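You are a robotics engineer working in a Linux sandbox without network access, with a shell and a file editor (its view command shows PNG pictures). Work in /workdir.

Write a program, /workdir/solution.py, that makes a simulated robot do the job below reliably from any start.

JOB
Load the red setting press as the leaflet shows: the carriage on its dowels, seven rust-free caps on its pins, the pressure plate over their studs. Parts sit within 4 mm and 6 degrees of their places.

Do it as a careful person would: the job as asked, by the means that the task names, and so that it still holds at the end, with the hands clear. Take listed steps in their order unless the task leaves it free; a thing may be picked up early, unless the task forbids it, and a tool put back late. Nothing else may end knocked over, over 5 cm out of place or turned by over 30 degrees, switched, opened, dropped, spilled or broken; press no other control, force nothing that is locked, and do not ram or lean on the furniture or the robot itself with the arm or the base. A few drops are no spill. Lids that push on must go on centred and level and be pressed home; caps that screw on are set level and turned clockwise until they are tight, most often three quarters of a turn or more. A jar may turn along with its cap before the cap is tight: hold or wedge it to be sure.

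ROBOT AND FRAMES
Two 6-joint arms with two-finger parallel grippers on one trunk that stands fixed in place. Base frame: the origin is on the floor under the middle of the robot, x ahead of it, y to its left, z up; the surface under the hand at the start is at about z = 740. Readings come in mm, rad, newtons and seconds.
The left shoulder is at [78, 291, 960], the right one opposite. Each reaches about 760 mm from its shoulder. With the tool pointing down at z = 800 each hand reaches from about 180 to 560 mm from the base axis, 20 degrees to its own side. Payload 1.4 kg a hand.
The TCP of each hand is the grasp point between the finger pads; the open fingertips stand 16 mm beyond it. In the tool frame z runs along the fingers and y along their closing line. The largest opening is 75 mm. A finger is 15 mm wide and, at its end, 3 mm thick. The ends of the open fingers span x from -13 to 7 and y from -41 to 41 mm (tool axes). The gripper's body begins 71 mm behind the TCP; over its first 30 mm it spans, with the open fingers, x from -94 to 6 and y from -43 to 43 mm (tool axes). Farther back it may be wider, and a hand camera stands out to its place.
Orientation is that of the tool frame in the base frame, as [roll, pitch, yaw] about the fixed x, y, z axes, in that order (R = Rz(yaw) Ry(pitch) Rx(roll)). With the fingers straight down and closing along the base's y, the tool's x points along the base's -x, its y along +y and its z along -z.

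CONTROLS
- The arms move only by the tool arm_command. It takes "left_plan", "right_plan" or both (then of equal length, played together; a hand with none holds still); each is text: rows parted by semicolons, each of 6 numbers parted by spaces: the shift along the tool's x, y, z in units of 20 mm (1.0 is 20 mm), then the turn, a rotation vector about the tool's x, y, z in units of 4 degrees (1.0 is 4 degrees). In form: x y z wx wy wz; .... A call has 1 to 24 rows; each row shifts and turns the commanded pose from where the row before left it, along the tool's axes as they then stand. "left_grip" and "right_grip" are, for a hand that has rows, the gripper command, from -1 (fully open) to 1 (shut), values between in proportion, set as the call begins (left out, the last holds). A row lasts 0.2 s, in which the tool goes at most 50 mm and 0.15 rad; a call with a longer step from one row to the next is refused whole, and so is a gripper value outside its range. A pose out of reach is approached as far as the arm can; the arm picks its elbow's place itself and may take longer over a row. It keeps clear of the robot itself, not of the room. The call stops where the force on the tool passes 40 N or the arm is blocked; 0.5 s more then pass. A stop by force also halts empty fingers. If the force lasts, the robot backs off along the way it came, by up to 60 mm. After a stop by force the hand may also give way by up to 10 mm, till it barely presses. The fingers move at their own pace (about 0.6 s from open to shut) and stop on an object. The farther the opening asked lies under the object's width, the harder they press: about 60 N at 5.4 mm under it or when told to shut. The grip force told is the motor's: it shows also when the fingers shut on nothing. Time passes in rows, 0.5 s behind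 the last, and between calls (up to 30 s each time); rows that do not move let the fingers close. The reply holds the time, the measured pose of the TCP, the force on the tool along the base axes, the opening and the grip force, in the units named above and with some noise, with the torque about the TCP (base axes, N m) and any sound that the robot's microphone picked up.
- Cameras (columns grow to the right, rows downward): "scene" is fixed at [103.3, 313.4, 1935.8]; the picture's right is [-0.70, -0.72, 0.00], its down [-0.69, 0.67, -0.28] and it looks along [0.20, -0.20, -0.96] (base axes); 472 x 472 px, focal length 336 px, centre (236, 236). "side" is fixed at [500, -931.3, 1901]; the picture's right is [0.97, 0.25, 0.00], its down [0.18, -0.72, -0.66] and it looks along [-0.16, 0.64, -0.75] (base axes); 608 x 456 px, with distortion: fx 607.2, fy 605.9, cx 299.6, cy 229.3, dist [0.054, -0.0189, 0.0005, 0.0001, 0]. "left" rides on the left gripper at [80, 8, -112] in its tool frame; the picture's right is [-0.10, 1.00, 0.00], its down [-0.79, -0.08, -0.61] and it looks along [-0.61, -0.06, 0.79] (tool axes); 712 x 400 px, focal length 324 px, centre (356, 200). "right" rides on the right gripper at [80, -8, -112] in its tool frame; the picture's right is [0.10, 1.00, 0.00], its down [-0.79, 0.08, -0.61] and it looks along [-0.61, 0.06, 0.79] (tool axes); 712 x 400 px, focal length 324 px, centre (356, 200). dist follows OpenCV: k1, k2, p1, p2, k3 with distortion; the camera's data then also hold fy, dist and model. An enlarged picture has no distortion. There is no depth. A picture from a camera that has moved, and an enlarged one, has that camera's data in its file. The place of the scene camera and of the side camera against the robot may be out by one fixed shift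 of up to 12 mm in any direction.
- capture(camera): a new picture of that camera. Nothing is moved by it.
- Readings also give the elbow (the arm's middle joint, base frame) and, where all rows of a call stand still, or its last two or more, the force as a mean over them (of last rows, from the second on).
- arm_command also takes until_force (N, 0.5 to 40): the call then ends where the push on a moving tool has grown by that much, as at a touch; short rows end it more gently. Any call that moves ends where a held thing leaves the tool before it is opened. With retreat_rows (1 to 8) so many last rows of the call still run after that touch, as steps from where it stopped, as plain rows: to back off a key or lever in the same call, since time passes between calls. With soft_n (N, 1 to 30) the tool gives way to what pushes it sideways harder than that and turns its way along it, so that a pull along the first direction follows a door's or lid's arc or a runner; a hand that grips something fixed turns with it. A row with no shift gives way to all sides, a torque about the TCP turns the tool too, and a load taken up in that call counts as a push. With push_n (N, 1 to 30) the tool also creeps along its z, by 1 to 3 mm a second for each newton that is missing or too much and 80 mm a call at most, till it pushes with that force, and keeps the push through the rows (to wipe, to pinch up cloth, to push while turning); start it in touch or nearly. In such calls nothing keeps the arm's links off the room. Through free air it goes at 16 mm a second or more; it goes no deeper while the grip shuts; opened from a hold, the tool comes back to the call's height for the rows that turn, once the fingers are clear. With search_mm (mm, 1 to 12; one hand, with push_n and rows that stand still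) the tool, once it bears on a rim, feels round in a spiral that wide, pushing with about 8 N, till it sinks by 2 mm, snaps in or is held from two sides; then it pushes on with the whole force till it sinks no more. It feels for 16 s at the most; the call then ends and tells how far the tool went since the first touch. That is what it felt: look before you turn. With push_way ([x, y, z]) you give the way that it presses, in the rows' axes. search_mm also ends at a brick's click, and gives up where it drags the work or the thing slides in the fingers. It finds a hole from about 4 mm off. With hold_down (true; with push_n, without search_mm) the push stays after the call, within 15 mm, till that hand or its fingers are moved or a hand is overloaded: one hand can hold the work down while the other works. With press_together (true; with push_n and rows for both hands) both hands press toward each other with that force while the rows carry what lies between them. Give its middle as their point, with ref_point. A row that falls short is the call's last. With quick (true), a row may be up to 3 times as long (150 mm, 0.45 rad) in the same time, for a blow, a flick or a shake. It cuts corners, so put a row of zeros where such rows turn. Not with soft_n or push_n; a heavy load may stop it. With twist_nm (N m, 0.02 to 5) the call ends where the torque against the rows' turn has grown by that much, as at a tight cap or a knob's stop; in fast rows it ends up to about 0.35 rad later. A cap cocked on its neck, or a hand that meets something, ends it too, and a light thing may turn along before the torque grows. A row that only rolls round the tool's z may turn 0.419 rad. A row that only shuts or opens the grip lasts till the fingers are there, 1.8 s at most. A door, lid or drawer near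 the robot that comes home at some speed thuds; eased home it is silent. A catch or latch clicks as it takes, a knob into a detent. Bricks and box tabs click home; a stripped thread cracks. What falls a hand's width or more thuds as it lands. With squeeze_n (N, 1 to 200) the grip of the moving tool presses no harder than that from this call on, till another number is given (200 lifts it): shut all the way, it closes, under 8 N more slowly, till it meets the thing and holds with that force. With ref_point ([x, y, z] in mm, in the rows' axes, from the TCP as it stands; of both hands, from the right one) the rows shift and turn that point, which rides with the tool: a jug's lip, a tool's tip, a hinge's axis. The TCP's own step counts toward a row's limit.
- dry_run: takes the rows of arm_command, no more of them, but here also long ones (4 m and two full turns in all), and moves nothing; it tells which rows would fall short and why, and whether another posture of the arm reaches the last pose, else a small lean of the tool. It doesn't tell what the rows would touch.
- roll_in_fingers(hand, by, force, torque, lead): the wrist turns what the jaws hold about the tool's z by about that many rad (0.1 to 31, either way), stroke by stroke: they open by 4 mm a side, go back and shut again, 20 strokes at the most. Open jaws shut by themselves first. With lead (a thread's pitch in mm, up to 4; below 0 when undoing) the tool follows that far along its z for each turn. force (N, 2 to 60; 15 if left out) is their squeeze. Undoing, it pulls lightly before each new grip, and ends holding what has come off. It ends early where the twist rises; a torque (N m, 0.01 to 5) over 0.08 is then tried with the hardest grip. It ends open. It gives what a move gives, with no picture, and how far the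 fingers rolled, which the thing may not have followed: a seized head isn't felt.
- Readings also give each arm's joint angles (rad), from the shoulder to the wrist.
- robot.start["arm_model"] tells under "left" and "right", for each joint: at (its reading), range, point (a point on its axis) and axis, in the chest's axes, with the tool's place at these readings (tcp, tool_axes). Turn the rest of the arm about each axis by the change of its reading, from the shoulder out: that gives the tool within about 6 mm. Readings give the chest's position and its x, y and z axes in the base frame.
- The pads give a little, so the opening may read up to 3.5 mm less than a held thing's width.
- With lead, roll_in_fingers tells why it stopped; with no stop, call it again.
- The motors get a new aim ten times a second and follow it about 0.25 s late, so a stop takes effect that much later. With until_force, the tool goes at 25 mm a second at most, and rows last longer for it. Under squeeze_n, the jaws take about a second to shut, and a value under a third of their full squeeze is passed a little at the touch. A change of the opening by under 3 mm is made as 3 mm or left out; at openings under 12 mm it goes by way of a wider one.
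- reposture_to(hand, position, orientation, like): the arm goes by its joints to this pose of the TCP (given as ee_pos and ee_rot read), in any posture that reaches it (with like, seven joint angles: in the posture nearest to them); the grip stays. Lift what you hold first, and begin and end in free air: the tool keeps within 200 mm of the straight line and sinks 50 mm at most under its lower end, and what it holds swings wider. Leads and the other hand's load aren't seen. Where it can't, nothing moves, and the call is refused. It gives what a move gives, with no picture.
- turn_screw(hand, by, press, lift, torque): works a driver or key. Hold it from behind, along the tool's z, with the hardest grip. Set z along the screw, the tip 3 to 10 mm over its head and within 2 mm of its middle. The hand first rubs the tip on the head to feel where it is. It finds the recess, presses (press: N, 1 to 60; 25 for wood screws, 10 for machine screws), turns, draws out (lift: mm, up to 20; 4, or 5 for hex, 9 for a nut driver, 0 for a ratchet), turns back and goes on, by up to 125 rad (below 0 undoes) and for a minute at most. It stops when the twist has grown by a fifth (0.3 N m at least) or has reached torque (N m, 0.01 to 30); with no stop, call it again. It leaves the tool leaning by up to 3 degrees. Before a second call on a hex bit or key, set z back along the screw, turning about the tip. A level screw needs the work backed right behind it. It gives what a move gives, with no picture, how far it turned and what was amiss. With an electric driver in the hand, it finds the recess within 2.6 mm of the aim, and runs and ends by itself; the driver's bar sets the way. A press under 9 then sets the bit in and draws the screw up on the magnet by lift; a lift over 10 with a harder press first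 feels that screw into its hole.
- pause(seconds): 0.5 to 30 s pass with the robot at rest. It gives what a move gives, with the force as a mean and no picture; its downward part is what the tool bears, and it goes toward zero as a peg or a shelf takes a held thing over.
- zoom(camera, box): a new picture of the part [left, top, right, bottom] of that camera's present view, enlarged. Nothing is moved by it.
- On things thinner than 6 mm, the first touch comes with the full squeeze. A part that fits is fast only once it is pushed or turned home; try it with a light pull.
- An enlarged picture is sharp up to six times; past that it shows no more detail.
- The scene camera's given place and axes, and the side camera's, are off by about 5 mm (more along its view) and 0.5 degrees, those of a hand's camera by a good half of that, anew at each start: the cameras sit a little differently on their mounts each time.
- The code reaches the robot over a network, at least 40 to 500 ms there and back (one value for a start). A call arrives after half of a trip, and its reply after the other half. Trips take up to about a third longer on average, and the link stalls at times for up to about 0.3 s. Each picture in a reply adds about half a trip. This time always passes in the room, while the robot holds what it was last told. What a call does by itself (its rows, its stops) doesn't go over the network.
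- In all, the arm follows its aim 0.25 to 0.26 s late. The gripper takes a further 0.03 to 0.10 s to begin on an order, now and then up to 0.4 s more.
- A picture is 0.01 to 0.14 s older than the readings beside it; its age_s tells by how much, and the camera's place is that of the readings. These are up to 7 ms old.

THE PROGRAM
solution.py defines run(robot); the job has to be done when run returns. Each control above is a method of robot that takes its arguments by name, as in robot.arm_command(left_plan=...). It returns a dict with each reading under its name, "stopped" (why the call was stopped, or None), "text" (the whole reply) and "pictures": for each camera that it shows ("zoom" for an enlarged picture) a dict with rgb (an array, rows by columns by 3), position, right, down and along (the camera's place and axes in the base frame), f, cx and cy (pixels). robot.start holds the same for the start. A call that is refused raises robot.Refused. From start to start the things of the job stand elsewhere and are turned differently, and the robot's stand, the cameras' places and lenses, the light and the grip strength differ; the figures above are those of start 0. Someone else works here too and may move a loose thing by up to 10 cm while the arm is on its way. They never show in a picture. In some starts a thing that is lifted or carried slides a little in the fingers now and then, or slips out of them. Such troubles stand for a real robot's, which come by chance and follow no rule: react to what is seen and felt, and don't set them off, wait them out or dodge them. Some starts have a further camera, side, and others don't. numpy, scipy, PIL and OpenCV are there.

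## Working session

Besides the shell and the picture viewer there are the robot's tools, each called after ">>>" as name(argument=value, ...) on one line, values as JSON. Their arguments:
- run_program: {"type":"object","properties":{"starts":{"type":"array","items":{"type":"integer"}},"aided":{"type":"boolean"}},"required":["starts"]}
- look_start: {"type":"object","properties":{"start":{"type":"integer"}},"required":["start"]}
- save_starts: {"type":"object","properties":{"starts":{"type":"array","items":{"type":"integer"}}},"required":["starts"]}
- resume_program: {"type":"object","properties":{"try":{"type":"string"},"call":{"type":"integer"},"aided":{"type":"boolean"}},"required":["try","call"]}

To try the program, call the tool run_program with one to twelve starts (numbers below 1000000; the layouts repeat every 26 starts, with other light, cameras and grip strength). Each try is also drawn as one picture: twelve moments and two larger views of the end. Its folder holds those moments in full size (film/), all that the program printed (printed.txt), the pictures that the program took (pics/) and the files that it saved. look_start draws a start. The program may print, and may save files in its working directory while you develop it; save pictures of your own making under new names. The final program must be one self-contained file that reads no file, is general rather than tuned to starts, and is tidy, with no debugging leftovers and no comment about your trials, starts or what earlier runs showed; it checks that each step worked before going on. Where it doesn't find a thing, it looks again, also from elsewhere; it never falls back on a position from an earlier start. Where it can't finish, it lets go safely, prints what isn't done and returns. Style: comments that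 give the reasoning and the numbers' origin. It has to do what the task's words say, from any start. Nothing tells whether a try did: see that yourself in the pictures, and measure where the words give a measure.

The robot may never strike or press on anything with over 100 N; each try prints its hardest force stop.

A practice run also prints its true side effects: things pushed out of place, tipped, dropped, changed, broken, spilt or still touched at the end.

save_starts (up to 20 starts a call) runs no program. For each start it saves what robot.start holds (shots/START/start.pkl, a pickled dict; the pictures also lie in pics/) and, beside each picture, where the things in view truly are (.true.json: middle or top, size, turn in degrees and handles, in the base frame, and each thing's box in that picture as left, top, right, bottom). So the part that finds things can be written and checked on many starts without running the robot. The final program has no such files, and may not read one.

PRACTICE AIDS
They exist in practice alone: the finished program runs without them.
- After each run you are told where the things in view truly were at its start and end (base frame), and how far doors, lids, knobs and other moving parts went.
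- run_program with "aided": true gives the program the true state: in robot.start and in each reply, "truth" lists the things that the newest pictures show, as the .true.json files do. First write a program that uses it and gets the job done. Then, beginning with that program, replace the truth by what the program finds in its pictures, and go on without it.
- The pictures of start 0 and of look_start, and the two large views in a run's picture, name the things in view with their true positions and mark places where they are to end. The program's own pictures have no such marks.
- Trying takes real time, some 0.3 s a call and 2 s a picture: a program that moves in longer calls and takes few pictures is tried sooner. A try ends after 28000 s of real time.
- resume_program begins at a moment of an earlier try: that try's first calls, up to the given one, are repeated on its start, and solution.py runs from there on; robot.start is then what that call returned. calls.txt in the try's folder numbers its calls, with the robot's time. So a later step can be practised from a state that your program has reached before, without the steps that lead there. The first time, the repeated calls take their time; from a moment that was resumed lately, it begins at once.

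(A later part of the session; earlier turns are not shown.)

```bash
cd /workdir; cat src/d_vision.py src/e_belief.py src/f_arm.py
```

```text
# ======================================================================================
# Vision: a shape's edges are laid onto the edges of a picture.
# ======================================================================================
def camera_pose(data):
    axes = np.array([data["right"], data["down"], data["along"]], float).T
    return pose(data["position"], Rotation.from_matrix(axes).as_matrix())


class Picture:
    def __init__(self, data, camera):
        self.camera, self.rgb = camera, np.ascontiguousarray(data["rgb"][..., :3])
        self.f, self.centre = data["f"], np.array([data["cx"], data["cy"]])
        if np.any(data.get("dist", 0)):
            lens = lambda fy: np.array([[self.f, 0, data["cx"] - 0.5], [0, fy, data["cy"] - 0.5], [0, 0, 1]])
            self.rgb = cv2.undistort(self.rgb, lens(data.get("fy", self.f)), np.array(data["dist"], float),
                                     None, lens(self.f))
        self.size = np.array(self.rgb.shape[1::-1])
        self.image = cv2.GaussianBlur(self.rgb.astype(np.float32), (0, 0), 0.7)
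        # Most of a picture is plain, so its median slope is its grain; an edge has to stand out from that.
        self.faint = 1.2 + 2.0 * float(np.median(np.sqrt((self.slope(1, 0) ** 2).mean(2))))
        self._maps = {}

    def slope(self, *way):
        return cv2.Sobel(self.image, -1, *way) / 8

    def pixels(self, Q):
        return self.centre + self.f * Q[..., :2] / np.maximum(Q[..., 2:], 1.0)

    def shows(self, Q, border=3):
        u = self.pixels(Q)
        return (Q[..., 2] > 20) & (u > border).all(-1) & (u < self.size - border).all(-1)

    def edge_strength(self, u, normals, blur):
        """How much edge with these normals lies near the pixels u (last but one axis: the samples)."""
        if not self._maps:
            x, y, ways = self.slope(1, 0), self.slope(0, 1), ring_points((0, 0), [(1, 0)], 16)[:8, :2]
            g = np.array([((x * c + y * s) ** 2).mean(2) for c, s in ways])
            # Only a slope's crest counts, or a soft shadow would outweigh the thin outline of a bright cap.
            beside = lambda m, way: cv2.warpAffine(m, np.c_[np.eye(2), way], m.shape[::-1])
            crest = np.array([(m >= beside(m, way)) & (m > beside(m, -way)) for m, way in zip(g, ways)])
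            g = 255 * g / (g + 2 * self.faint ** 2)
            # Texture, which is strong both ways, cancels.
            self._maps[0] = (crest * np.maximum(g - np.roll(g, 4, 0), 0)).astype(np.uint8)
        if blur not in self._maps:
            blurred = [cv2.GaussianBlur(m.astype(np.float32), (0, 0), blur) for m in self._maps[0]]
            self._maps[blur] = np.array([np.pad(cv2.convertScaleAbs(m, alpha=3 * blur), 1) for m in blurred])
        way = np.round(np.arctan2(normals[:, 1], normals[:, 0]) * 8 / math.pi).astype(int) % 8
        v = np.clip(u + 1, 0, self.size + 1).astype(np.int32)
        return self._maps[blur][way, v[..., 1], v[..., 0]]

    def crossings(self, u, normals, reach):
        """Offsets and strengths (0 to 1) of the edges that cross each normal within reach pixels."""
        along = np.arange(-reach - 1, reach + 1.01, 0.5)
        profile = 0
        for aside in range(-2, 3):
            at = u[:, None] - 0.5 + along[:, None] * normals[:, None] + aside * normals[:, None, ::-1] * (1, -1)
            profile = profile + cv2.remap(self.image, at.astype(np.float32), None, cv2.INTER_LINEAR,
                                          borderMode=cv2.BORDER_REPLICATE) / 5
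        slope = np.sqrt(((profile[:, 2:] - profile[:, :-2]) ** 2).mean(2))
        a, b, c = slope[:, :-2], slope[:, 1:-1], slope[:, 2:]
        peak = (b > a) & (b >= c)
        return (along[2:-2] + peak * 0.25 * (a - c) / np.minimum(a - 2 * b + c, -1e-6),
                peak * b ** 2 / (b ** 2 + self.faint ** 2))


def unhidden(Q, blockers):
    """Which points of the camera's frame no blocker (shape, pose in that frame, growth) hides."""
    free = np.ones(len(Q), bool)
    for shape, X, grow in blockers:
        back = inv(X)
        local = apply(back, Q)
        for solid in shape.solids:
            i = np.flatnonzero(free)
            free[i[solid.hides(back[:3, 3], local[i], grow)]] = False
    return free


class Outline:
    """The edge samples that a picture should show of a shape at the pose X in the camera's frame."""

    def __init__(self, picture, shape, X, blockers=(), border=3):
        self.picture = picture
        points, steps = shape.edges(inv(X)[:3, 3])
        Q = apply(X, points)
        keep = unhidden(Q, [(shape, X, -0.5)])
        whole = keep.sum()
        keep &= picture.shows(Q, border)
        keep[keep] = unhidden(Q[keep], blockers)
        self.points, self.steps, self.share = points[keep], steps[keep], keep.sum() / max(whole, 1)
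        self.put(X)

    def put(self, X):
        """Pixels, normals, weights (one for 4 pixels of edge) and the pixels' rates for a nudge of X."""
        self.X, Q, half = X, apply(X, self.points), self.steps @ X[:3, :3].T / 2
        self.u = self.picture.pixels(Q)
        run = self.picture.pixels(Q + half) - self.picture.pixels(Q - half)
        self.normals = unit(run)[:, ::-1] * (-1, 1)
        self.weights = np.minimum(1.0, np.linalg.norm(run, axis=1) / 4)
        depth = np.maximum(Q[:, 2, None, None], 1.0)
        shift = (np.eye(2, 3) - Q[:, :2, None] * UP / depth) * self.picture.f / depth
        self.rates = np.concatenate([shift, np.cross((Q - X[:3, 3])[:, None], shift)], 2)

    def guesses(self, spread):
        """The few best poses on a grid over 3 sigma of spread, and the grid's step in pixels."""
        root = np.linalg.cholesky(spread)
        moves = self.rates @ root
        size, ways = np.linalg.eigh(np.einsum("nij,nik->jk", moves, moves) / len(moves))
        size, step = np.sqrt(np.maximum(size, 1e-9)), 2.0
        while np.prod(2 * np.round(3 * size / step) + 1) > 12000:
            step += 1.0
        axes = [np.arange(-n, n + 1) * step / s for n, s in zip(np.round(3 * size / step), size)]
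        grid = np.stack(np.meshgrid(*axes), -1).reshape(-1, 6)
        grid = grid[np.linalg.norm(grid, axis=1) < 3.6]
        some = slice(None, None, 1 + len(moves) // 250)
        merit = np.concatenate([
            self.picture.edge_strength(self.u[some] + np.tensordot(part, moves[some] @ ways, (1, 2)),
                                       self.normals[some], 0.6 * step) @ self.weights[some]
            for part in np.array_split(grid, 1 + len(grid) // 1000)])
        merit *= 1 - 0.01 * (grid ** 2).sum(1)
        found = []
        while len(found) < 4 and merit.max() > 0.6 * (found[0][0] if found else 0):
            best = grid[merit.argmax()]
            found.append((merit.max(), nudge(self.X, root @ ways @ best)))
            merit[np.linalg.norm((grid - best) * size, axis=1) < 2.1 * step] = 0
        return [X for _, X in found] or [self.X], step

    def settle(self, prior, spread, widths):
        """Pulls the samples onto the picture's edges, with a catch range (pixels) that narrows."""
        stiffness = np.linalg.inv(spread)
        for width in widths:
            at, strength = self.picture.crossings(self.u, self.normals, int(3 * width) + 1)
            J, d, back = np.einsum("ni,nij->nj", self.normals, self.rates), np.zeros(6), offset(prior, self.X)
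            for _ in range(4):
                near = strength * np.exp(-0.5 * ((at - (J @ d)[:, None]) / width) ** 2)
                total = near.sum(1) + 1e-9
                miss = (near * at).sum(1) / total
                pull = J.T * (self.weights * total / (total + 0.15) / width ** 2)
                d = np.linalg.solve(pull @ J + stiffness, pull @ miss - stiffness @ back)
            self.put(nudge(self.X, d))
        # score: the share of the outline that lies on an edge; info and rest: what the picture alone says.
        self.score = float(near.max(1) @ self.weights / self.weights.sum())
        self.info = pull @ J + np.diag([1e-5] * 3 + [1e-1] * 3)
        self.rest = np.linalg.solve(self.info, pull @ (miss - J @ d))
        return self


def fit(picture, shape, X, spread, blockers, hints=()):
    """The best Outline near the pose X, which is known to the covariance spread; None if too little shows.
    Hints are poses that are tried besides those that the search finds."""
    first = Outline(picture, shape, X, blockers)
    if first.weights.sum() < 15:
        return None
    guesses, step = first.guesses(spread)
    starts, best = list(hints), None
    for guess in guesses:
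        first.put(guess)
        starts.append(first.settle(X, spread, [w for w in (7, 5, 3.5, 2.5, 1.7) if w <= step]).X)
    for start in starts:
        again = Outline(picture, shape, start, blockers)
        if again.weights.sum() >= 15:
            again.settle(X, spread, (1.3, 1.0, 1.0))
            d = offset(X, again.X)
            again.surprise = float(d @ np.linalg.solve(spread, d))
            again.merit = again.score - 0.005 * again.surprise
            if best is None or again.merit > best.merit:
                best = again
    return best


def scan(picture, shape, places, step, stances, count):
    """Merits and poses of the likeliest ways for a shape to rest on places (step mm apart) in these stances."""
    view = inv(picture.camera.world())
    places = places[picture.shows(apply(view, places), 0)]
    if not len(places):
        return []
    distance = np.linalg.norm(apply(view, places), axis=1).mean()
    blur = max(2.0, round(0.5 * step * picture.f / distance))
    merit, best = np.zeros(len(places)), np.zeros(len(places), int)
    # Within a tile of a tenth of the distance the outline keeps its form.
    tiles = np.unique(np.round(places / (0.1 * distance)), axis=0, return_inverse=True)[1].ravel()
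    for tile in range(tiles.max() + 1):
        i = np.flatnonzero(tiles == tile)
        middle = places[i].mean(0)
        for k, stance in enumerate(stances):
            o = Outline(picture, shape, view @ shifted(stance, middle), border=-1e4)
            some = slice(None, None, 1 + len(o.u) // 120)
            if len(o.u) < 10:
                continue
            Q = apply(o.X, o.points[some]) + ((places[i] - middle) @ view[:3, :3].T)[:, None]
            m = picture.edge_strength(picture.pixels(Q), o.normals[some], blur) @ o.weights[some]
            m /= o.weights[some].sum()
            best[i] = np.where(m > merit[i], k, best[i])
            merit[i] = np.maximum(m, merit[i])
    found = []
    while len(found) < count and merit.max() > 0:
        i = merit.argmax()
        found.append((merit[i], shifted(stances[best[i]], places[i])))
        merit[np.linalg.norm(places - places[i], axis=1) < 22] = 0
    return found


# ======================================================================================
# Belief: one Kalman filter over the arms' errors, the cameras' places and the things' poses.
# Only relative poses are ever seen, so they have to share one covariance.
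# ======================================================================================
def skew(p):
    return np.cross(np.eye(3), p)


class Belief:
    def __init__(self):
        self.P, self.parts = np.zeros((0, 0)), []

    def add(self, part, sigma):
        part.index = len(self.P) + np.arange(len(sigma))
        self.P = np.pad(self.P, (0, len(sigma)))
        self.parts.append(part)
        self.forget(part.index, sigma)

    def forget(self, index, sigma, keep=0.0):
        self.P[index] *= keep
        self.P[:, index] *= keep
        self.P[index, index] += (1 - keep ** 2) * np.square(sigma)

    def seen_from(self, camera, frame):
        """A frame's pose in a camera's frame, and its rates for the state."""
        C, T = camera.world(), frame.world()
        J = frame.twists() - camera.twists()
        return inv(C) @ T, np.vstack([C[:3, :3].T @ (J[:3] - skew(T[:3, 3]) @ J[3:]), C[:3, :3].T @ J[3:]])

    def predict(self, camera, frame):
        X, H = self.seen_from(camera, frame)
        return X, H @ self.P @ H.T + np.diag(np.square([0.3] * 3 + [0.002] * 3))

    def measure(self, camera, frame, outline):
        # Neighbouring samples share their errors, and the shapes are only good to 0.2 mm and 0.1 degree.
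        noise = 3 * np.linalg.inv(outline.info) + np.diag(np.square([0.2] * 3 + [0.1 * DEG] * 3))
        done = np.zeros(len(self.P))
        for _ in range(3):
            X, H = self.seen_from(camera, frame)
            gain = self.P @ H.T @ np.linalg.inv(H @ self.P @ H.T + noise)
            change = gain @ (offset(X, outline.X) + outline.rest + H @ done)
            for part in self.parts:
                part.shift((change - done)[part.index])
            done = change
        self.P = self.P - gain @ H @ self.P
        self.P = (self.P + self.P.T) / 2


class Frame:
    """An uncertain pose: in the base frame, or in the tool frame of the arm that it rides on."""

    def __init__(self, belief, T, sigma, arm=None):
        self.belief, self.T, self.arm = belief, T, arm
        belief.add(self, sigma)

    def put(self, T, sigma, arm=None):
        self.T, self.arm = T, arm
        self.belief.forget(self.index, sigma)

    def shift(self, d):
        self.T = nudge(self.T, d)

    def world(self):
        return self.arm.tool() @ self.T if self.arm else self.T

    def twists(self):
        """The frame's motion (shift at the base's origin, turn) for each number of the state."""
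        J = self.arm.twists() if self.arm else np.zeros((6, len(self.belief.P)))
        R = self.arm.tool()[:3, :3] if self.arm else np.eye(3)
        J[:, self.index] = np.block([[R, skew(self.world()[:3, 3]) @ R], [0 * R, R]])
        return J


def sigma(shift, height, lean, yaw):
    """Standard deviations of a pose, from mm and degrees."""
    return np.array([shift, shift, height, lean * DEG, lean * DEG, yaw * DEG])


# ======================================================================================
# An arm.  Its readings are out by a few degrees in each joint; the belief holds that error as a
# lasting part and a small part (play, sag) that is forgotten as the arm moves.
# ======================================================================================
JOINT_ERROR = np.array([1.3, 1.3, 1.3, 3.0, 3.0, 3.5]) * DEG
PLAY = np.r_[np.array([0.15, 0.2, 0.2, 0.3, 0.3, 0.3]) * DEG, 0.6, 0.6, 0.6]
OPEN = 75.0
TOUCH, PRESSING = 15.0, 22.0        # N; the joints' friction explains neither such a rise, nor such a force at rest


class Trouble(Exception):
    """A step did not go as planned; the job looks again and tries anew."""


class Arm:
    def __init__(self, robot, hand, belief):
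        self.robot, self.hand, self.belief = robot, hand, belief
        self.error, self.q = np.zeros(15), None
        self.load = self.holds = None        # what it carries, and by which part
        belief.add(self, np.r_[JOINT_ERROR, PLAY])
        self.note(robot.start)
        self.aim = self.read()        # the commanded pose, which the rows move on
        self.mount = inv(self.read()) @ camera_pose(robot.start["pictures"][hand])
        self.camera = Frame(belief, self.mount, sigma(3, 3, 0.3, 0.3), self)
        self.fingers = Frame(belief, np.eye(4), sigma(0.2, 0.2, 0.1, 0.1), self)

    def note(self, reply):
        self.gap, self.force = reply[self.hand + "_finger_gap"], np.array(reply[self.hand + "_force"])
        self.reads(pose(reply[self.hand + "_ee_pos"],
                        Rotation.from_euler("xyz", reply[self.hand + "_ee_rot"]).as_matrix()))

    def reads(self, T):
        q = inverse(self.hand, T)
        if self.q is not None:
            self.loosen(math.exp(-np.linalg.norm(q - self.q) / 0.7))
        self.q = q

    def loosen(self, keep):
        self.belief.forget(self.index[6:], PLAY, keep)
        self.error[6:] *= keep

    def shift(self, d):
        self.error = self.error + d

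    def read(self):
        return forward(self.hand, self.q)[0]

    def joints(self):
        return self.q + self.error[:6] + self.error[6:12]

    def tool(self):
        """Where the tool truly is, as far as is known."""
        return shifted(forward(self.hand, self.joints())[0], self.error[12:])

    def links(self):
        """The arm as a shape in the base frame: bars 100 mm thick from the board to the gripper's housing."""
        T, points, _ = forward(self.hand, self.joints())
        chain = [points[0] - 50 * UP, *points[1:5], apply(T, (-TCP_ASIDE, 0, -125))]
        shape, ball = Shape(1), ring_points((0, 0), [(25, -43), (50, 0), (25, 43)], 6)
        for a, b in zip(chain, chain[1:]):
            shape.block(np.vstack([a + ball, b + ball]))
        return shape

    def twists(self):
        _, points, axes = forward(self.hand, self.joints())
        J = np.zeros((6, len(self.belief.P)))
        J[:, self.index] = np.hstack([np.hstack([np.cross(points, axes), axes]).T] * 2 + [np.eye(6, 3)])
        return J

    def readings_for(self, T):
        """The joint readings at which the tool truly is at T."""
        return inverse(self.hand, shifted(T, -self.error[12:])) - self.error[:6] - self.error[6:12]

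    def command(self, rows, **options):
        """Plays rows (shift and turn along the tool's axes); returns why it was stopped, if it was."""
        plan = "; ".join(" ".join(f"{v:.4f}" for v in np.r_[row[:3] / 20, row[3:] / (4 * DEG)]) for row in rows)
        try:
            reply = self.robot.arm_command(**{self.hand + "_plan": plan}, **options)
        except self.robot.Refused as refusal:
            raise Trouble(f"a move was refused ({refusal})") from refusal
        self.note(reply)
        stopped = reply["stopped"] or ("out of reach" if "out of reach" in reply["text"] else None)
        for row in rows:
            self.aim = self.aim @ pose(row[:3], turn(row[3:]))
        if stopped or "push_n" in options:
            self.aim = self.read()
        return stopped

    def follow(self, path, pace=30.0, **options):
        """Goes through the true poses of path at pace mm a row; returns why it was stopped, if it was."""
        goals = list(forward(self.hand, self.readings_for(path))[0])
        while goals:
            # Rows reckoned from the reading keep the command's lead, which makes up for sag.  A lead of over 20 mm
            # (40 if it is upward, as under a load) means that a joint is held, though, and would throw the hand off
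            # its path once that is free; it is dropped.
            lead = offset(self.read(), self.aim)
            sag = np.linalg.norm(lead * (1, 1, 1, 250, 250, 250)) < 20 + np.clip(lead[2], 0, 20)
            at, rows = self.read() if sag else self.aim, []
            while goals and len(rows) < 22:
                d = offset(at, goals[0])
                n = math.ceil(max(np.linalg.norm(d[:3]) / pace, np.linalg.norm(d[3:]) / 0.13, 0.5))
                rows.append((d.reshape(2, 3) @ at[:3, :3]).ravel() / n)
                at = nudge(at, d / n)
                if n == 1:
                    goals.pop(0)
            stopped = self.command(rows + [np.zeros(6)] * (0 if goals else 2), **options)
            if stopped:
                return stopped
        return None

    def go(self, T, within=1.0, pace=15.0, **options):
        """Goes straight to T, to within so many mm sideways and about twice that in height.  Each move
        comes to rest some 0.6 mm off by chance, so small misses are only half made up for."""
        for _ in range(10):
            d = offset(self.tool(), T)
            miss = max(np.linalg.norm(d[:2]), abs(d[2]) / 1.8, np.linalg.norm(d[3:]) / (0.7 * DEG))
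            if miss < within:
                return None
            stopped = self.follow([nudge(self.tool(), d * (1.0 if miss > 2.0 else 0.6))], pace, **options)
            if stopped or np.linalg.norm(self.force) > PRESSING:
                return stopped or "it presses on something"
        return "it does not get there" if miss > within + 2 else None

    def wait(self, **options):
        return self.command([np.zeros(6)] * 5, **options)

    def open(self, gap):
        return self.wait(**{self.hand + "_grip": 1 - gap / (OPEN / 2)})

    def picture(self):
        data = self.robot.capture(camera=self.hand)["pictures"][self.hand]
        self.reads(camera_pose(data) @ inv(self.mount))
        return Picture(data, self.camera)


def hand_balls(gap):
    """The gripper as balls (x, y, z, radius) in the tool frame; points where it has to get into gaps."""
    balls = []
    for z in (16, 11, 5, -2, -11, -20, -30, -41, -52, -64):
        x0, t = (np.interp(-z, -FINGER[:, 0], FINGER[:, i]) for i in (1, 2))
        xs = np.linspace(x0, 6, 2 + int((6 - x0) / (7 if z > -25 else 16)))
        balls += [(x, k * (gap / 2 + y), z, 0) for x in xs for y in (0, t) for k in (-1, 1)]
    balls += [(x, y, -77, 14) for x in np.linspace(-82, -6, 5) for y in (-31, -10, 10, 31)]            # body
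    balls += [(x, y, z, 1) for x in np.linspace(-94, 6, 6) for y in (-43, 43) for z in (-64, -90)]
    balls += [(-44, 0, z, 32) for z in (-105, -125, -145)]                                             # housing
    balls += [(86 + 0.79 * a - 0.61 * b, y, -120 + 0.61 * a + 0.79 * b, 8)                             # camera
              for a, y, b in box_points((-17, 17), (-17, 17), (-7, 7))]
    return np.array(balls + [(87, 0, -118, 25), (50, 0, -118, 14), (20, 0, -118, 14)])                 # its bracket


def link_balls(points, axes):
    """Forearm, wrist and their motors as balls, about 5 mm fatter than they are, for an array of postures."""
    _, _, elbow, wrist, knuckle, _ = np.moveaxis(points, 1, 0)
    centres = [elbow + s * (wrist - elbow) for s in np.linspace(0, 1, 7)]
    centres += [(wrist + knuckle) / 2] + [knuckle + s * axes[:, 4] for s in (0, 22, 44)]
    return np.dstack([np.stack(centres, 1), np.tile([55] + [48] * 6 + [46, 39, 39, 39], (len(points), 1))])


def thing_balls(shape):
    points = np.vstack([solid.points for solid in shape.solids] + [shape.points[::4]])
    return np.c_[points, np.zeros(len(points))]
```

```bash
cd /workdir; cat src/g_plan.py
```

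```text
# ======================================================================================
# Planning: how much room a pose has, free ways between poses, and holds.
# ======================================================================================
AMPLE, TIGHT = 30.0, 1.0        # more clearance than the one makes no difference, less than the other will not do
LOOSE_TOP = TRAY_FLOOR + CAP_TOP
LIFT = 100.0                    # takes a thing's underside over all loose things


class Room:
    """Obstacles, given as (shape, pose)."""

    def __init__(self, obstacles):
        self.groups = []
        for shape, T in obstacles:
            boxes = [apply(T, solid.points) for solid in shape.solids]
            self.groups.append((inv(T), shape.solids, np.min([b.min(0) for b in boxes], 0),
                                np.max([b.max(0) for b in boxes], 0)))

    def clearance(self, balls):
        """The least distance from the obstacles for each set of balls (sets x balls x 4)."""
        return self.each(balls[..., :3].reshape(-1, 3), balls[..., 3].ravel()).reshape(balls.shape[:2]).min(1)

    def each(self, P, r=0.0):
        least, r = np.full(len(P), AMPLE), r + np.zeros(len(P))
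        close = lambda Q, reach, low, high: np.flatnonzero(
            (np.abs(Q - (low + high) / 2) < (high - low) / 2 + reach[:, None] + AMPLE).all(1))
        for back, solids, low, high in self.groups:
            i = close(P, r, low, high)
            local, reach = apply(back, P[i]), r[i]
            for solid in solids if len(i) else ():
                j = close(local, reach, solid.low, solid.high)
                least[i[j]] = np.minimum(least[i[j]], solid.distance(local[j]) - reach[j])
        return least


def placed(poses, balls):
    poses = np.asarray(poses)
    P = balls[:, :3] @ poses[:, :3, :3].transpose(0, 2, 1) + poses[:, None, :3, 3]
    return np.concatenate([P, np.broadcast_to(balls[:, 3:], (*P.shape[:2], 1))], 2)


def slack(arm, T):
    """How far (rad) the joints are from their stops, and from a straight or a tightly folded elbow.  The range
    binds the readings; the stops themselves bind the true angles, which are known to 3 degrees."""
    read, true = arm.readings_for(T), inverse(arm.hand, T)
    low, high = np.minimum(read, true - 3 * DEG), np.maximum(read, true + 3 * DEG)
    return np.minimum(np.minimum(low - JOINT_LOW, JOINT_HIGH - high).min(-1),
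                      np.minimum(read[..., 2] - FOREARM_BEND - 0.2, 2.65 - read[..., 2]))


def clearance(arm, room, poses, balls):
    """For each tool pose, the room that the arm has with these balls on its tool."""
    hand, (_, points, axes) = placed(poses, balls), forward(arm.hand, inverse(arm.hand, poses))
    # The robot keeps its hand 40 mm off the middle line of the upper arm.
    off, along = hand[..., :3] - points[:, 1:2], unit(points[:, 2:3] - points[:, 1:2])
    off -= np.clip((off * along).sum(2, keepdims=True), 0, UPPER_ARM) * along
    own = (np.linalg.norm(off, axis=2) - hand[..., 3]).min(1) - 45
    return np.minimum(own, room.clearance(np.concatenate([hand, link_balls(points, axes)], 1)))


def polar(arm, T):
    v = T[:3, 3] - ARM_BASE[arm.hand]
    azimuth = math.atan2(v[1], v[0])
    return np.array([azimuth, math.hypot(v[0], v[1]), T[2, 3]]), rot_z(-azimuth) @ T[:3, :3]


def from_polar(arm, c, R):
    x, y, _ = ARM_BASE[arm.hand]
    return pose((x + c[1] * math.cos(c[0]), y + c[1] * math.sin(c[0]), c[2]), rot_z(c[0]) @ R)


def sweep(arm, A, B):
    """Poses from A to B, 25 mm or 0.1 rad apart, on an arc about the arm's base."""
    (a, Ra), (b, Rb) = polar(arm, A), polar(arm, B)
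    swing, spin = abs(b[0] - a[0]), turn_vector(Rb @ Ra.T)
    length = math.hypot(swing * max(a[1], b[1]), *(b - a)[1:])
    n = math.ceil(max(length / 25, (np.linalg.norm(spin) + swing) / 0.1, 0.5))
    return [from_polar(arm, a + s * (b - a), turn(s * spin) @ Ra) for s in np.arange(1, n + 1) / n]


def find_way(arm, room, balls, A, B, margin=14.0):
    """Poses from A to B that keep the margin (less near an end that has less itself), or None.
    Two trees grow from the ends toward random poses till they meet; then corners are cut."""
    ends = np.array([A[:3, 3], B[:3, 3]])
    tight = clearance(arm, room, [A, B], balls) - 1.5
    stiff = min(0.03, slack(arm, A) - 0.02, slack(arm, B) - 0.02)

    def leg(start, end):
        """The free part of the sweep, and whether that is all of it."""
        poses = sweep(arm, start, end)
        away = np.linalg.norm(np.array(poses)[:, None, :3, 3] - ends, axis=2)
        free = clearance(arm, room, poses, balls) >= np.minimum(margin, (tight + 0.1 * away).min(1))
        n = np.argmin(np.r_[free & (slack(arm, poses) >= stiff), False])
        return poses[:n], n == len(poses)

    def grow(tree, T):
        """A tree is a list of ways from its root; the one that ends nearest to T is carried on toward it."""
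        way = min(tree, key=lambda w: np.linalg.norm(offset(w[-1], T) * (1, 1, 1, 150, 150, 150)))
        poses, whole = leg(way[-1], T)
        tree += [way + poses[:n] for n in {len(poses) // 2, len(poses)} if n]
        return way + poses, whole

    (a, Ra), (b, Rb) = polar(arm, A), polar(arm, B)
    random, trees, T = np.random.default_rng(0), ([[A]], [[B]]), B
    for n in range(600):
        out, _ = grow(trees[n % 2], T)
        back, met = grow(trees[1 - n % 2], out[-1])
        if met:
            way = (out + back[-2::-1])[::1 - 2 * (n % 2)]
            for _ in range(min(25, 5 * n)):
                i, j = sorted(random.integers(len(way), size=2))
                poses, whole = leg(way[i], way[j])
                if whole and len(poses) < j - i:
                    way[i + 1:j + 1] = poses
            return way[1:]
        s = random.choice([0, 1, random.random()])
        R = Ra if random.random() > s else Rb
        R = rot_z(random.random() * math.atan2(R[0, 1], R[1, 1]) + random.normal(0, 0.15)) @ R
        if not arm.load and random.random() < 0.4:
            R = R @ turn([0, random.uniform(-0.6, 0.6), 0])
        T = from_polar(arm, a + s * (b - a) + random.random() * random.uniform((-0.4, -260, -40), (0.4, 100, 220)), R)
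    return None


PINCH = np.array([-1.0, 0.0, 10.0])       # a line through this point crosses the fingertip fully at any tilt
HEADINGS = np.arange(36) * 10 * DEG
SYMMETRY = {"cap": 36, "plate": 6, "carriage": 1}       # how many of the headings' turns leave a thing the same


def crowding(room):
    """A cost for having only so many mm of room: 1 at 8 mm, 8 at 2 mm, too much under TIGHT."""
    return np.where(room < TIGHT, np.inf, np.exp((8 - np.maximum(room, 0)) / 2.9))


def pose_costs(arm, room, poses, balls, lift, leeway=0.0):
    """What each tool pose costs, from which the hand is to go straight up by lift, or which it comes down to."""
    ease = np.minimum(slack(arm, poses), slack(arm, shifted(poses, lift * UP))) + 0.03 * leeway
    least = np.where(ease > 0.01, AMPLE, 0.0)
    for rise in np.linspace(0, lift, 3):
        i = np.flatnonzero(least >= TIGHT)
        if len(i):
            least[i] = np.minimum(least[i], clearance(arm, room, shifted(poses[i], rise * UP), balls) + leeway)
    tilt = np.arctan2(-poses[:, 2, 0], -poses[:, 2, 2])        # a moderate forward tilt shows the camera the most
    return crowding(least) + 3 * np.exp(-np.maximum(ease, 0) / 0.15) + ((tilt - 20 * DEG) / (35 * DEG)) ** 2


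def end_hold(floor, R):
    """A hold on an upright round part, with the fingertips down to the height floor."""
    lowest = min((R @ (np.array([x, 0, FINGER[0, 0]]) - PINCH))[2] for x in (6, FINGER[0, 1]))
    return pose((floor - lowest) * UP - R @ PINCH, R)


def side_hold(height, depth, R):
    """A hold across a cap's side, with the fingertips' leading corner at that height and depth beyond its axis."""
    inward = unit(R[:, 2] * (1, 1, 0))
    corner = max((R @ (x, 0, FINGER[0, 0]) for x in (6, FINGER[0, 1])), key=lambda p: p @ inward)
    return pose(height * UP + depth * inward - corner, R)


class Holds:
    """All the holds of one sort on a round part: tool poses in the thing's frame, as an array by variant, tilt and
    heading.  A variant is a cost (for being less firm) and a function that makes the pose from the tool's axes."""

    def __init__(self, kind, width, opening, variants, tilts=range(-45, 91, 5)):
        self.kind, self.width, self.opening = kind, width, opening
        self.size = (len(variants), len(tilts), len(HEADINGS))
        self.poses = np.array([make(tool_axes(h, t * DEG)) for _, make in variants for t in tilts for h in HEADINGS])
        self.cost = np.array([cost for cost, _ in variants])[:, None, None]
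        self.balls = hand_balls(opening)

    def gripped(self, gap):
        """The pads give by up to 3.5 mm, and the stud has a groove."""
        return -5.5 < gap - self.width < 2.5

    def at(self, arm, room, T, lift=LIFT):
        """What each hold costs on a thing at the pose T, which the open fingers have to pass on their way down."""
        poses, own = T @ self.poses, Room([(SHAPES[self.kind], T)])
        cost = pose_costs(arm, room, poses, self.balls, lift)
        i = np.flatnonzero(np.isfinite(cost))
        for rise in (0, 10, 20) if len(i) and (self.kind == "carriage" or lean_of(T) > 12 * DEG) else ():
            cost[i] += crowding(own.clearance(placed(shifted(poses[i], rise * UP), self.balls)) + 2) / 6
        return cost.reshape(self.size)

    def any_turn(self, cost):
        """The costs at a place where the thing may be set down in any of its equal turns."""
        n = SYMMETRY[self.kind]
        return np.min([np.roll(cost, k * 36 // n, -1) for k in range(n)], 0)


def end_holds(kind, width, opening, *floors):
    return Holds(kind, width, opening, [(1.5 * n, functools.partial(end_hold, z)) for n, z in enumerate(floors)])


def side_holds(cost, height, depth):
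    width = 2 * math.sqrt(CAP_RADIUS ** 2 - min(depth, 0) ** 2)
    return Holds("cap", width, 47.0, [(cost, functools.partial(side_hold, height, depth))],
                 [*range(-150, -29, 6), *range(30, 151, 6)])


# A cap is held by its stud, the carriage by its centre pin, the plate by its knob.
HOLDS = {"cap": end_holds("cap", 2 * STUD_RADIUS, 24.0, CAP_SHOULDER + 1.5),
         "carriage": end_holds("carriage", 27.4, 39.0, 17.0, 25.0),
         "plate": end_holds("plate", 29.6, 44.0, 15.0, 24.0)}
# A fallen cap is also held by its side: at its middle, or near its open end if it is far off.  Where it has rolled
# against something, the fingertips stop short of its axis; at 7 mm short, a friction of 0.4 still holds it.
SIDE_HOLDS = [side_holds(*sort) for sort in ((0, CAP_MIDDLE, 10), (2, CAP_MIDDLE, 5), (4, 14, 7), (6, CAP_MIDDLE, 0),
                                             (8, 10, 2), (12, CAP_MIDDLE, -7))]
HOOK = hand_balls(0)[hand_balls(0)[:, 2] < -10]       # the shut gripper, less the tips that go into a hole


def best_hook(arm, room, plate):
    """The roomiest tool pose with the lowest corner of the shut fingertips in a hole of the plate, and its room.
    That corner goes to 1.5 mm over the table, which leaves 5 mm of the hole's wall to pull on."""
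    poses, tip = [], np.array(box_points((FINGER[0, 1], 6), (-3, 3), (16,)))
    azimuth, holes = polar(arm, plate)[0][0], apply(plate, np.c_[PINS[1:], np.full(6, 1.5)])
    for swing, tilt, roll in itertools.product(range(-60, 61, 5), range(20, 56, 2), range(-30, 31, 10)):
        R = tool_axes(azimuth + swing * DEG, tilt * DEG) @ rot_z(roll * DEG)
        corner = min(tip @ R.T, key=lambda p: p[2])
        poses += [T for T in (pose(hole - corner, R) for hole in holes) if slack(arm, T) > 0.05]
    free = [c for i in range(0, len(poses), 500) for c in clearance(arm, room, poses[i:i + 500], HOOK)]
    return max(zip(free, poses), key=lambda option: option[0], default=(-np.inf, None))


def slides(arm, room, plate, hook):
    """Straight pulls from a hook that keep arm and plate clear: the tool's last pose, and the plate's."""
    for way in ring_points((0, 0), [(1, 0)], 24):
        middle = plate[:3, 3]
        for length in range(10, 181, 10):
            T = shifted(hook, length * way)
            tip = np.r_[apply(T, (0, 0, 16))[:2], middle[2]]
            if (tip - middle) @ way < 15:
                break                                    # that would be a push, which goes astray
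            middle = tip + 50 * unit(middle - tip)       # the plate trails behind its hole
            rim = ring_points(middle, [(68 + 6, middle[2] + 10)])
            if (slack(arm, T) < 0.03 or clearance(arm, room, [T], HOOK)[0] < 0 or room.each(rim).min() < 0
                    or room.each(rim - 20 * UP).max() > 0):
                break
            if length % 30 == 0:
                yield T, pose(middle, plate[:3, :3])
```

```bash
cd /workdir; cat src/h_world.py
```

```text
# ======================================================================================
# The world: what is known of the things, and how it is brought up to date from pictures.
# ======================================================================================
def turned(degrees, T=np.eye(4)):
    return [flat(0, 0, 0, a * DEG) @ T for a in degrees]


def tipped(degrees, step):
    """A cap that leans by so much, resting on the origin, toward every step degrees."""
    R = turn([0, degrees * DEG, 0])
    points = thing_balls(SHAPES["cap"])[:, :3] @ R.T
    return turned(range(0, 360, step), pose(-points[points[:, 2] < points[:, 2].min() + 0.5].mean(0), R))


# A right fit has 0.65 to 0.9 of its outline on edges (bright caps on the grey table least), a wrong one under 0.5.
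# The tray's ribs, though, can pass for nearly 0.8 of the tray's rim, or of a cap that is free to lie in any way.
ABSENT, MATCH, LIKELY, SURE, CERTAIN = 0.5, 0.56, 0.62, 0.73, 0.8
# For each kind, largest first: how many there are, its least half width, the search's step and stances, and the
# score that finds one.
Kind = collections.namedtuple("Kind", "count half step stances score")
KINDS = {"tray": Kind(1, 68.0, 8.0, turned(range(0, 180, 6)), CERTAIN),
         "carriage": Kind(1, 68.0, 6.0, turned(np.arange(0, 60, 7.5)), SURE),
         "plate": Kind(1, 68.0, 6.0, turned(range(0, 60, 10)), SURE),
         "cap": Kind(8, CAP_RADIUS, 3.0, turned([0]), LIKELY)}
# A cap that has slipped out may lie on the table, rest on or against something, or stick in a cell of the tray.
LYING = tipped(90, 10)
LEANING = tipped(22, 45) + tipped(45, 24) + tipped(68, 15)
PROPPED = turned([0]) + LEANING + tipped(90, 12) + tipped(110, 15)
STUCK = LEANING + tipped(120, 15) + tipped(138, 20) + tipped(158, 40) + tipped(180, 360)
END_FOR_END = pose(2 * CAP_MIDDLE * UP, turn([math.pi, 0, 0]))        # the coarse search may mistake a cap's ends


class Thing(Frame):
    def __init__(self, belief, kind, T):
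        super().__init__(belief, T, np.zeros(6))
        self.kind, self.shape, self.balls = kind, SHAPES[kind], thing_balls(SHAPES[kind])
        self.seated = self.missed = self.set_aside = False
        self.score, self.votes, self.tried = 0.0, {}, []        # its best fit, its colours, holds that failed

    def points(self):
        return apply(self.world(), self.balls[:, :3])

    def middle(self):
        points = self.points()
        return (points.min(0) + points.max(0)) / 2

    def colour(self):
        return max(self.votes, key=self.votes.get, default=None)

    def fallen(self):
        return self.kind == "cap" and lean_of(self.world()) > 12 * DEG

    def spread(self, shift, yaw, height=0.4, lean=0.1):
        """Standard deviations for a thing that rests on something level; a standing cap has no yaw."""
        if self.fallen():
            return sigma(shift, max(height, shift / 3), max(lean, yaw / 2), yaw)
        return sigma(shift, height, lean, 0 if self.kind == "cap" else yaw)

    def doubt(self, spread):
        self.belief.P[self.index, self.index] += np.square(spread)


def cap_colour(picture, X, blockers):
    """The colour of a cap's side, and how many pixels' worth of it shows."""
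    profile = [(18.6, 18), (18.6, 28), (18.6, 38), (18.6, 48), (17.3, 55), (13.5, 60.6)]
    P = ring_points((0, 0), profile, 24)
    normals = unit(P - np.minimum(P[:, 2:], 47) * UP) @ X[:3, :3].T
    Q = apply(X, P)
    Q = Q[((unit(Q) * normals).sum(1) < -0.3) & picture.shows(Q) & unhidden(Q, blockers)]
    if len(Q) < 8:
        return None, 0
    u = picture.pixels(Q).astype(int)
    r, g, b = np.median(picture.image[u[:, 1], u[:, 0]], 0) + 1
    # The black tray has a green of up to 70.  A bright cap has 65 or more even in the shade, and 115 on its side.
    if g < 55 + 35 * math.sin(lean_of(picture.camera.world() @ X)) and 0.95 < b / g < 1.4:
        return None, 0
    # Blue to green is about 1.8 for blue caps, 1.0 for bright ones and 0.75 for the others, which are darker too.
    # Red to green is 1.7 for rust and 1.0 for olive; it is asked last, as bright caps mirror the press.
    colour = "blue" if b > 1.4 * g else "bright" if b / g + g / 400 > 1.1 else "rusty" if r > 1.36 * g else "olive"
    return colour, len(Q) * picture.f / X[2, 3]


class World:
    def __init__(self, robot):
        self.robot, self.belief, self.things, self.press = robot, Belief(), [], None
        self.lost = []                                                # what has vanished, and from where
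        self.ghosts = []                                              # the axes of fallen caps that were not there
        self.arms = [Arm(robot, hand, self.belief) for hand in HANDS]
        self.probe = Frame(self.belief, np.eye(4), np.zeros(6))       # stands in for a thing that is sought
        self.cameras = {name: Frame(self.belief, camera_pose(data), sigma(9, 12, 0.6, 0.6))
                        for name, data in robot.start["pictures"].items() if name not in HANDS}

    def capture(self, name):
        return Picture(self.robot.capture(camera=name)["pictures"][name], self.cameras[name])

    def zoom(self, name, point, span):
        """An enlarged picture of a fixed camera, about span mm high, round a point."""
        data, camera = self.robot.start["pictures"][name], self.cameras[name]
        Q, size = apply(inv(camera.world()), point), np.array(data["rgb"].shape[1::-1])
        half = size / 2 * np.clip(span * data["f"] / Q[2] / size[1], 0.1, 1)
        middle = np.clip((data["cx"], data["cy"]) + data["f"] * Q[:2] / Q[2], half, size - half)
        box = [int(v) for v in np.r_[middle - half, middle + half]]
        return Picture(self.robot.zoom(camera=name, box=box)["pictures"]["zoom"], camera)

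    def blockers(self, C, but=None, arms=True):
        """All that may hide something from a camera at the pose C."""
        view = inv(C)
        found = [(t.shape, view @ t.world(), 1.0) for t in self.things if t is not but]
        found += [(SHAPES["bench"], view @ self.press.world(), -2.0), (SHAPES["trunk"], view, 0.0)]
        for arm in self.arms if arms else ():
            found += [(gripper_shape(round(arm.gap)), view @ arm.tool(), 2.5), (arm.links(), view, 0.0)]
        return found

    def try_at(self, picture, kind, T, spread, blockers):
        self.probe.put(T, spread)
        return fit(picture, SHAPES[kind], *self.belief.predict(picture.camera, self.probe), blockers)

    def add(self, kind, T, spread, picture, outline, blockers):
        """A new thing that rests as T does, as far as spread says, but at the place and yaw of an outline."""
        d = offset(T, picture.camera.world() @ outline.X)
        thing = Thing(self.belief, kind, nudge(T, d * (spread > sigma(0, 2, 1, 0))))
        thing.doubt(spread)
        self.accept(picture, thing, outline, blockers)
        self.things.append(thing)
        return thing

    def find_press(self, whole, name=None):
        """The press is the largest red thing whose edges fit; name is that of a camera that can enlarge it."""
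        r, g, b = whole.image.transpose(2, 0, 1)
        red = (r > 1.3 * np.maximum(g, b) + 10) & (g - b < 0.25 * (r - g))        # pale red too, but no orange
        red = cv2.morphologyEx(red.astype(np.uint8), cv2.MORPH_CLOSE, np.ones((5, 5)))
        _, _, stats, middles = cv2.connectedComponentsWithStats(red)
        C, steps = whole.camera.world(), np.arange(-120, 121, 6.0)
        for i in 1 + np.argsort(-stats[1:, cv2.CC_STAT_AREA])[:3]:
            # The red's middle lies about 130 mm behind the press's origin, and as high over it.
            ray = C[:3, :3] @ np.r_[(middles[i] - whole.centre) / whole.f, 1]
            point = C[:3, 3] + ray * (TABLE + 130 - C[2, 3]) / min(ray[2], -0.2)
            picture = self.zoom(name, point, 800) if name else whole
            around, guesses = np.array([(point[0] + x, point[1] + y, TABLE) for x in steps for y in steps]), []
            for stance in turned(range(-90, 91, 5)):       # it opens toward the robot
                guesses += scan(picture, SHAPES["press"], around - 130 * stance[:3, 0], 6, [stance], 1)
            fits = [(self.try_at(picture, "press", T, sigma(6, 1, 0.2, 2.5), []), T)
                    for _, T in sorted(guesses, key=lambda guess: -guess[0])[:4]]
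            best, T = max(fits, key=lambda f: f[0].score if f[0] else 0, default=(None, None))
            if best and best.score > LIKELY and best.share > 0.25:
                self.press = self.add("press", T, sigma(30, 0, 0, 10), picture, best, [])
                return True
        return False

    def uncovered(self, places):
        """Those places that neither the leaflet, whose drawings look like caps, nor the bench's other things cover."""
        return places[Room([(SHAPES["bench"], self.press.world())]).each(places + 20 * UP) > 15]

    def table(self, step):
        grid = np.stack(np.meshgrid(np.arange(-222, 400, step), np.arange(-540, 645, step), [0.0]), -1).reshape(-1, 3)
        return self.uncovered(apply(self.press.world(), grid))

    def free(self, kind, places):
        """Those places (raised to the tray's floor for a cap in it) where the known things leave this kind room."""
        places, others = places.copy(), []
        for thing in self.things:
            if {thing.kind, kind} != {"tray", "cap"}:
                others += [] if thing.arm else [(thing.shape, thing.world())]
            elif kind == "cap":
                inside = (np.abs(apply(inv(thing.world()), places)[:, :2]) < TRAY_HALF).all(1)
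                places[inside, 2] = TABLE + TRAY_FLOOR
        return places[Room(others).each(places + 4 * UP, 0.6 * KINDS[kind].half) > 0]

    def floors(self, places):
        """The places, raised onto what is low enough to fall on: the tray, the press's floor, the carriage."""
        room = Room([(t.shape, t.world()) for t in self.things if not t.arm])
        for _ in range(11):
            places = places + 4 * (room.each(places + 2 * UP) < 0)[:, None] * UP
        return places[room.each(places + 2 * UP) >= 0]

    def tiles(self, name, places, span=430.0):
        """Enlarged pictures of a fixed camera that together show all these places."""
        view = inv(self.cameras[name].world())
        Q = apply(view, places)
        u, step = Q[:, :2] / Q[:, 2:], 0.68 * span / np.median(Q[:, 2])
        count = np.ceil(np.ptp(u, axis=0) / step + 1e-6)
        cell = np.minimum((u - u.min(0)) / (np.ptp(u, axis=0) + 1e-6) * count, count - 1).astype(int)
        for c in np.unique(cell, axis=0):
            mine = (cell == c).all(1)
            middle = np.r_[(u[mine].min(0) + u[mine].max(0)) / 2, 1] * Q[mine, 2].mean()
            yield self.zoom(name, apply(inv(view), middle) + 25 * UP, span)

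    def accept(self, picture, thing, outline, blockers):
        self.belief.measure(picture.camera, thing, outline)
        thing.score, thing.missed = max(thing.score, outline.score), False
        if thing.kind == "cap" and not (thing.arm or thing.seated):
            colour, weight = cap_colour(picture, outline.X, blockers)
            if colour:
                thing.votes[colour] = thing.votes.get(colour, 0) + weight

    def match(self, picture, thing, blockers):
        """A known thing's best outline, and the spread by which it must have moved to be there (or None).
        The wide search is for what may have slid in the fingers, or come to rest askew on its seat."""
        X, known = self.belief.predict(picture.camera, thing)
        if thing is self.press:
            return fit(picture, thing.shape, X, known, blockers), None
        axes = np.kron(np.eye(2), (inv(thing.arm.tool()) @ picture.camera.world() if thing.arm
                                   else picture.camera.world())[:3, :3])
        widened = lambda spread: known + axes.T @ np.diag(spread ** 2) @ axes
        moved = sigma(2, 2, 2, 2) if thing.arm else thing.spread(3, 2)
        best = fit(picture, thing.shape, X, widened(moved / 2), blockers)
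        if best and (thing.arm and best.merit < 0.9 * thing.score or thing.seated and best.score < MATCH):
            wide = sigma(7, 7, 7, 7) if thing.arm else thing.spread(3, 3, 6, 5)
            other = fit(picture, thing.shape, X, widened(wide), blockers, [best.X])
            if other and other.merit > best.merit + 0.07:
                best, moved = other, wide
        d = offset(X, best.X) if best else np.zeros(6)
        return best, moved if d @ np.linalg.solve(known, d) > 20 else None

    def observe(self, picture):
        """Measures the known things in a picture and returns the outlines of those that were seen.
        A loose thing that should have shown plainly, but does not, is forgotten."""
        seen, camera = {}, picture.camera
        # What the hand holds comes first as it hides the rest, then the large things, which tell the camera's pose.
        for thing in sorted(self.things, key=lambda t: (not t.arm, -len(t.shape.points))):
            if thing.kind == "tray" and camera.arm:
                continue        # from close by, its ribs pass for its rim
            blockers = self.blockers(camera.world(), thing)
            outline, moved = self.match(picture, thing, blockers)
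            if outline and outline.score > MATCH and outline.surprise < 30 and outline.share > 0.12:
                if moved is not None:
                    thing.doubt(moved)
                self.accept(picture, thing, outline, blockers)
                seen[thing] = outline
            elif outline and outline.score < ABSENT and outline.share > 0.5:
                thing.missed = True
                if not (thing is self.press or thing.seated or thing.arm):
                    self.forget(thing)
        return seen

    def forget(self, thing):
        self.things.remove(thing)
        if thing.fallen() and not thing.arm:
            self.ghosts.append(apply(thing.world(), np.outer((0, CAP_MIDDLE, CAP_TOP), UP)))
        self.lost.append((thing.kind, thing.colour(), np.r_[thing.middle()[:2], TABLE]))

    def lacks(self, kind):
        return sum(t.kind == kind and t.score > LIKELY and not t.set_aside for t in self.things) < KINDS[kind].count

    def loose(self, kind, colour):
        return [t for t in self.things if t.kind == kind and t.colour() == colour and not (t.seated or t.set_aside)]

    def in_view(self, picture, step):
        """The places on the table that a picture shows; those of a hand's camera only up to 480 mm away."""
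        places = self.table(step)
        Q = apply(inv(picture.camera.world()), places)
        return places[picture.shows(Q, 0) & (Q[:, 2] < (480 if picture.camera.arm else np.inf))]

    def unhidden(self, picture, places, height):
        C = picture.camera.world()
        return places[unhidden(apply(inv(C), places + height * UP), self.blockers(C))]

    def discover(self, picture, kind):
        """Adds the standing things of a kind that a picture shows and that are not known yet."""
        count, _, step, stances, least = KINDS[kind]
        places = self.free(kind, self.in_view(picture, step))
        if kind == "cap":
            places = self.unhidden(picture, places, 55)
        spread = sigma(step, 0.5, 0.1, 0 if kind == "cap" else 3)
        for _, T in scan(picture, SHAPES[kind], places, step, stances, 2 + count):
            blockers = self.blockers(picture.camera.world())
            # The carriage's pins look the same every 60 degrees; only its rim tells how it is turned.
            fits = [(self.try_at(picture, kind, T @ Z, spread, blockers), T @ Z)
                    for Z in turned(range(0, 360, 60) if kind == "carriage" else [0])]
            best, T = max(fits, key=lambda f: f[0].score if f[0] else 0)
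            if best and best.score > least and best.share > (0.4 if kind == "tray" else 0.55):
                place = np.r_[(picture.camera.world() @ best.X)[:2, 3], TABLE]
                if len(self.free(kind, self.uncovered(place[None]))):
                    self.add(kind, T, spread * (4, 4, 1, 1, 1, 3), picture, best, blockers)
                    if count == 1:
                        return

    def fallen_caps(self, picture, colour):
        """Matches for such a cap that lies on the table, leans on something, or rests on top of something.
        Each is a merit and what add takes.  A pose that has proved false before gives way to others."""
        C, others = picture.camera.world(), Room([(t.shape, t.world()) for t in self.things if not t.arm])
        places, blockers = self.unhidden(picture, self.floors(self.in_view(picture, 4.0)), 25), self.blockers(C)
        low, near = places[:, 2] < TABLE + 1, others.each(places + 10 * UP, 40) < 0
        cells = self.free("cap", places * (1, 1, 0) + TABLE * UP)
        tight, free = sigma(4, 0.5, 0.3, 6), sigma(4, 6, 7, 6)
        for where, stances, spread, tries, least in ((places[low], LYING, tight, 4, LIKELY),
                                                     (places[low & near], PROPPED, free, 3, SURE),
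                                                     (places[~low], PROPPED, free, 10, CERTAIN),
                                                     (cells[cells[:, 2] > TABLE], STUCK, free, 6, CERTAIN)):
            guesses = [T for _, T in scan(picture, SHAPES["cap"], where, 4.0, stances, tries)]
            for T in guesses + [T @ END_FOR_END for T in guesses if stances is LYING]:
                outline = self.try_at(picture, "cap", T, spread, blockers)
                if not outline or outline.share < 0.55 or cap_colour(picture, outline.X, blockers)[0] != colour:
                    continue
                axis = apply(C @ outline.X, np.outer((0, CAP_MIDDLE, CAP_TOP), UP))
                score = outline.score - 0.04 * sum(np.linalg.norm(axis - ghost, axis=1).max() < 10
                                                   for ghost in self.ghosts)
                touches = others.each(apply(C @ outline.X, thing_balls(SHAPES["cap"])[:, :3])).min() < 5
                if score > least and others.each(axis)[1] > 6 and (touches or stances is LYING):
                    yield score - least / 2, (T, spread * (4, 4, 1, 1, 1, 3), picture, outline, blockers)

    def seek(self, pictures, wanted=None):
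        """Seeks the kinds that are not all known.  A wanted cap (kind, colour) is also sought on its side."""
        cap_wanted = lambda: wanted and wanted[0] == "cap" and (self.lacks("cap") or not self.loose(*wanted))
        for kind, picture in itertools.product(KINDS, pictures):
            if (self.lacks(kind) or kind == "cap" and cap_wanted()) and not (kind == "tray" and picture.camera.arm):
                self.discover(picture, kind)
        matches = [m for picture in pictures if cap_wanted() for m in self.fallen_caps(picture, wanted[1])]
        if matches:
            self.add("cap", *max(matches, key=lambda match: match[0])[1])

    def survey(self, name, wanted=None):
        """Looks over the whole table with a fixed camera."""
        self.observe(self.zoom(name, self.press.middle(), 600))
        pictures = list(self.tiles(name, self.table(20.0)))
        for picture in pictures:
            self.observe(picture)
        self.seek(pictures, wanted)

    def room(self, arm, but=None, cover=False):
        """The obstacles for an arm; with cover, also all the room that a loose thing could have been moved to."""
        extra, k = Shape(1), -np.sign(ARM_BASE[arm.hand][1])
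        extra.block(box_points((-350, 125), (k * 235, k * 700), (870, 1300)))        # the other arm, parked
        extra.block(box_points((-118, 176), (-452, 452), (782, 888)))                # the robot keeps off its board
        obstacles = [(t.shape, t.world()) for t in self.things if t is not but and not t.arm]
        if cover:
            extra.block(apply(self.press.world(), box_points((-228, 468), (-548, 652), (0, LOOSE_TOP))))
        return Room(obstacles + [(SHAPES["bench"], self.press.world()), (SHAPES["trunk"], np.eye(4)),
                                 (extra, np.eye(4))])
```

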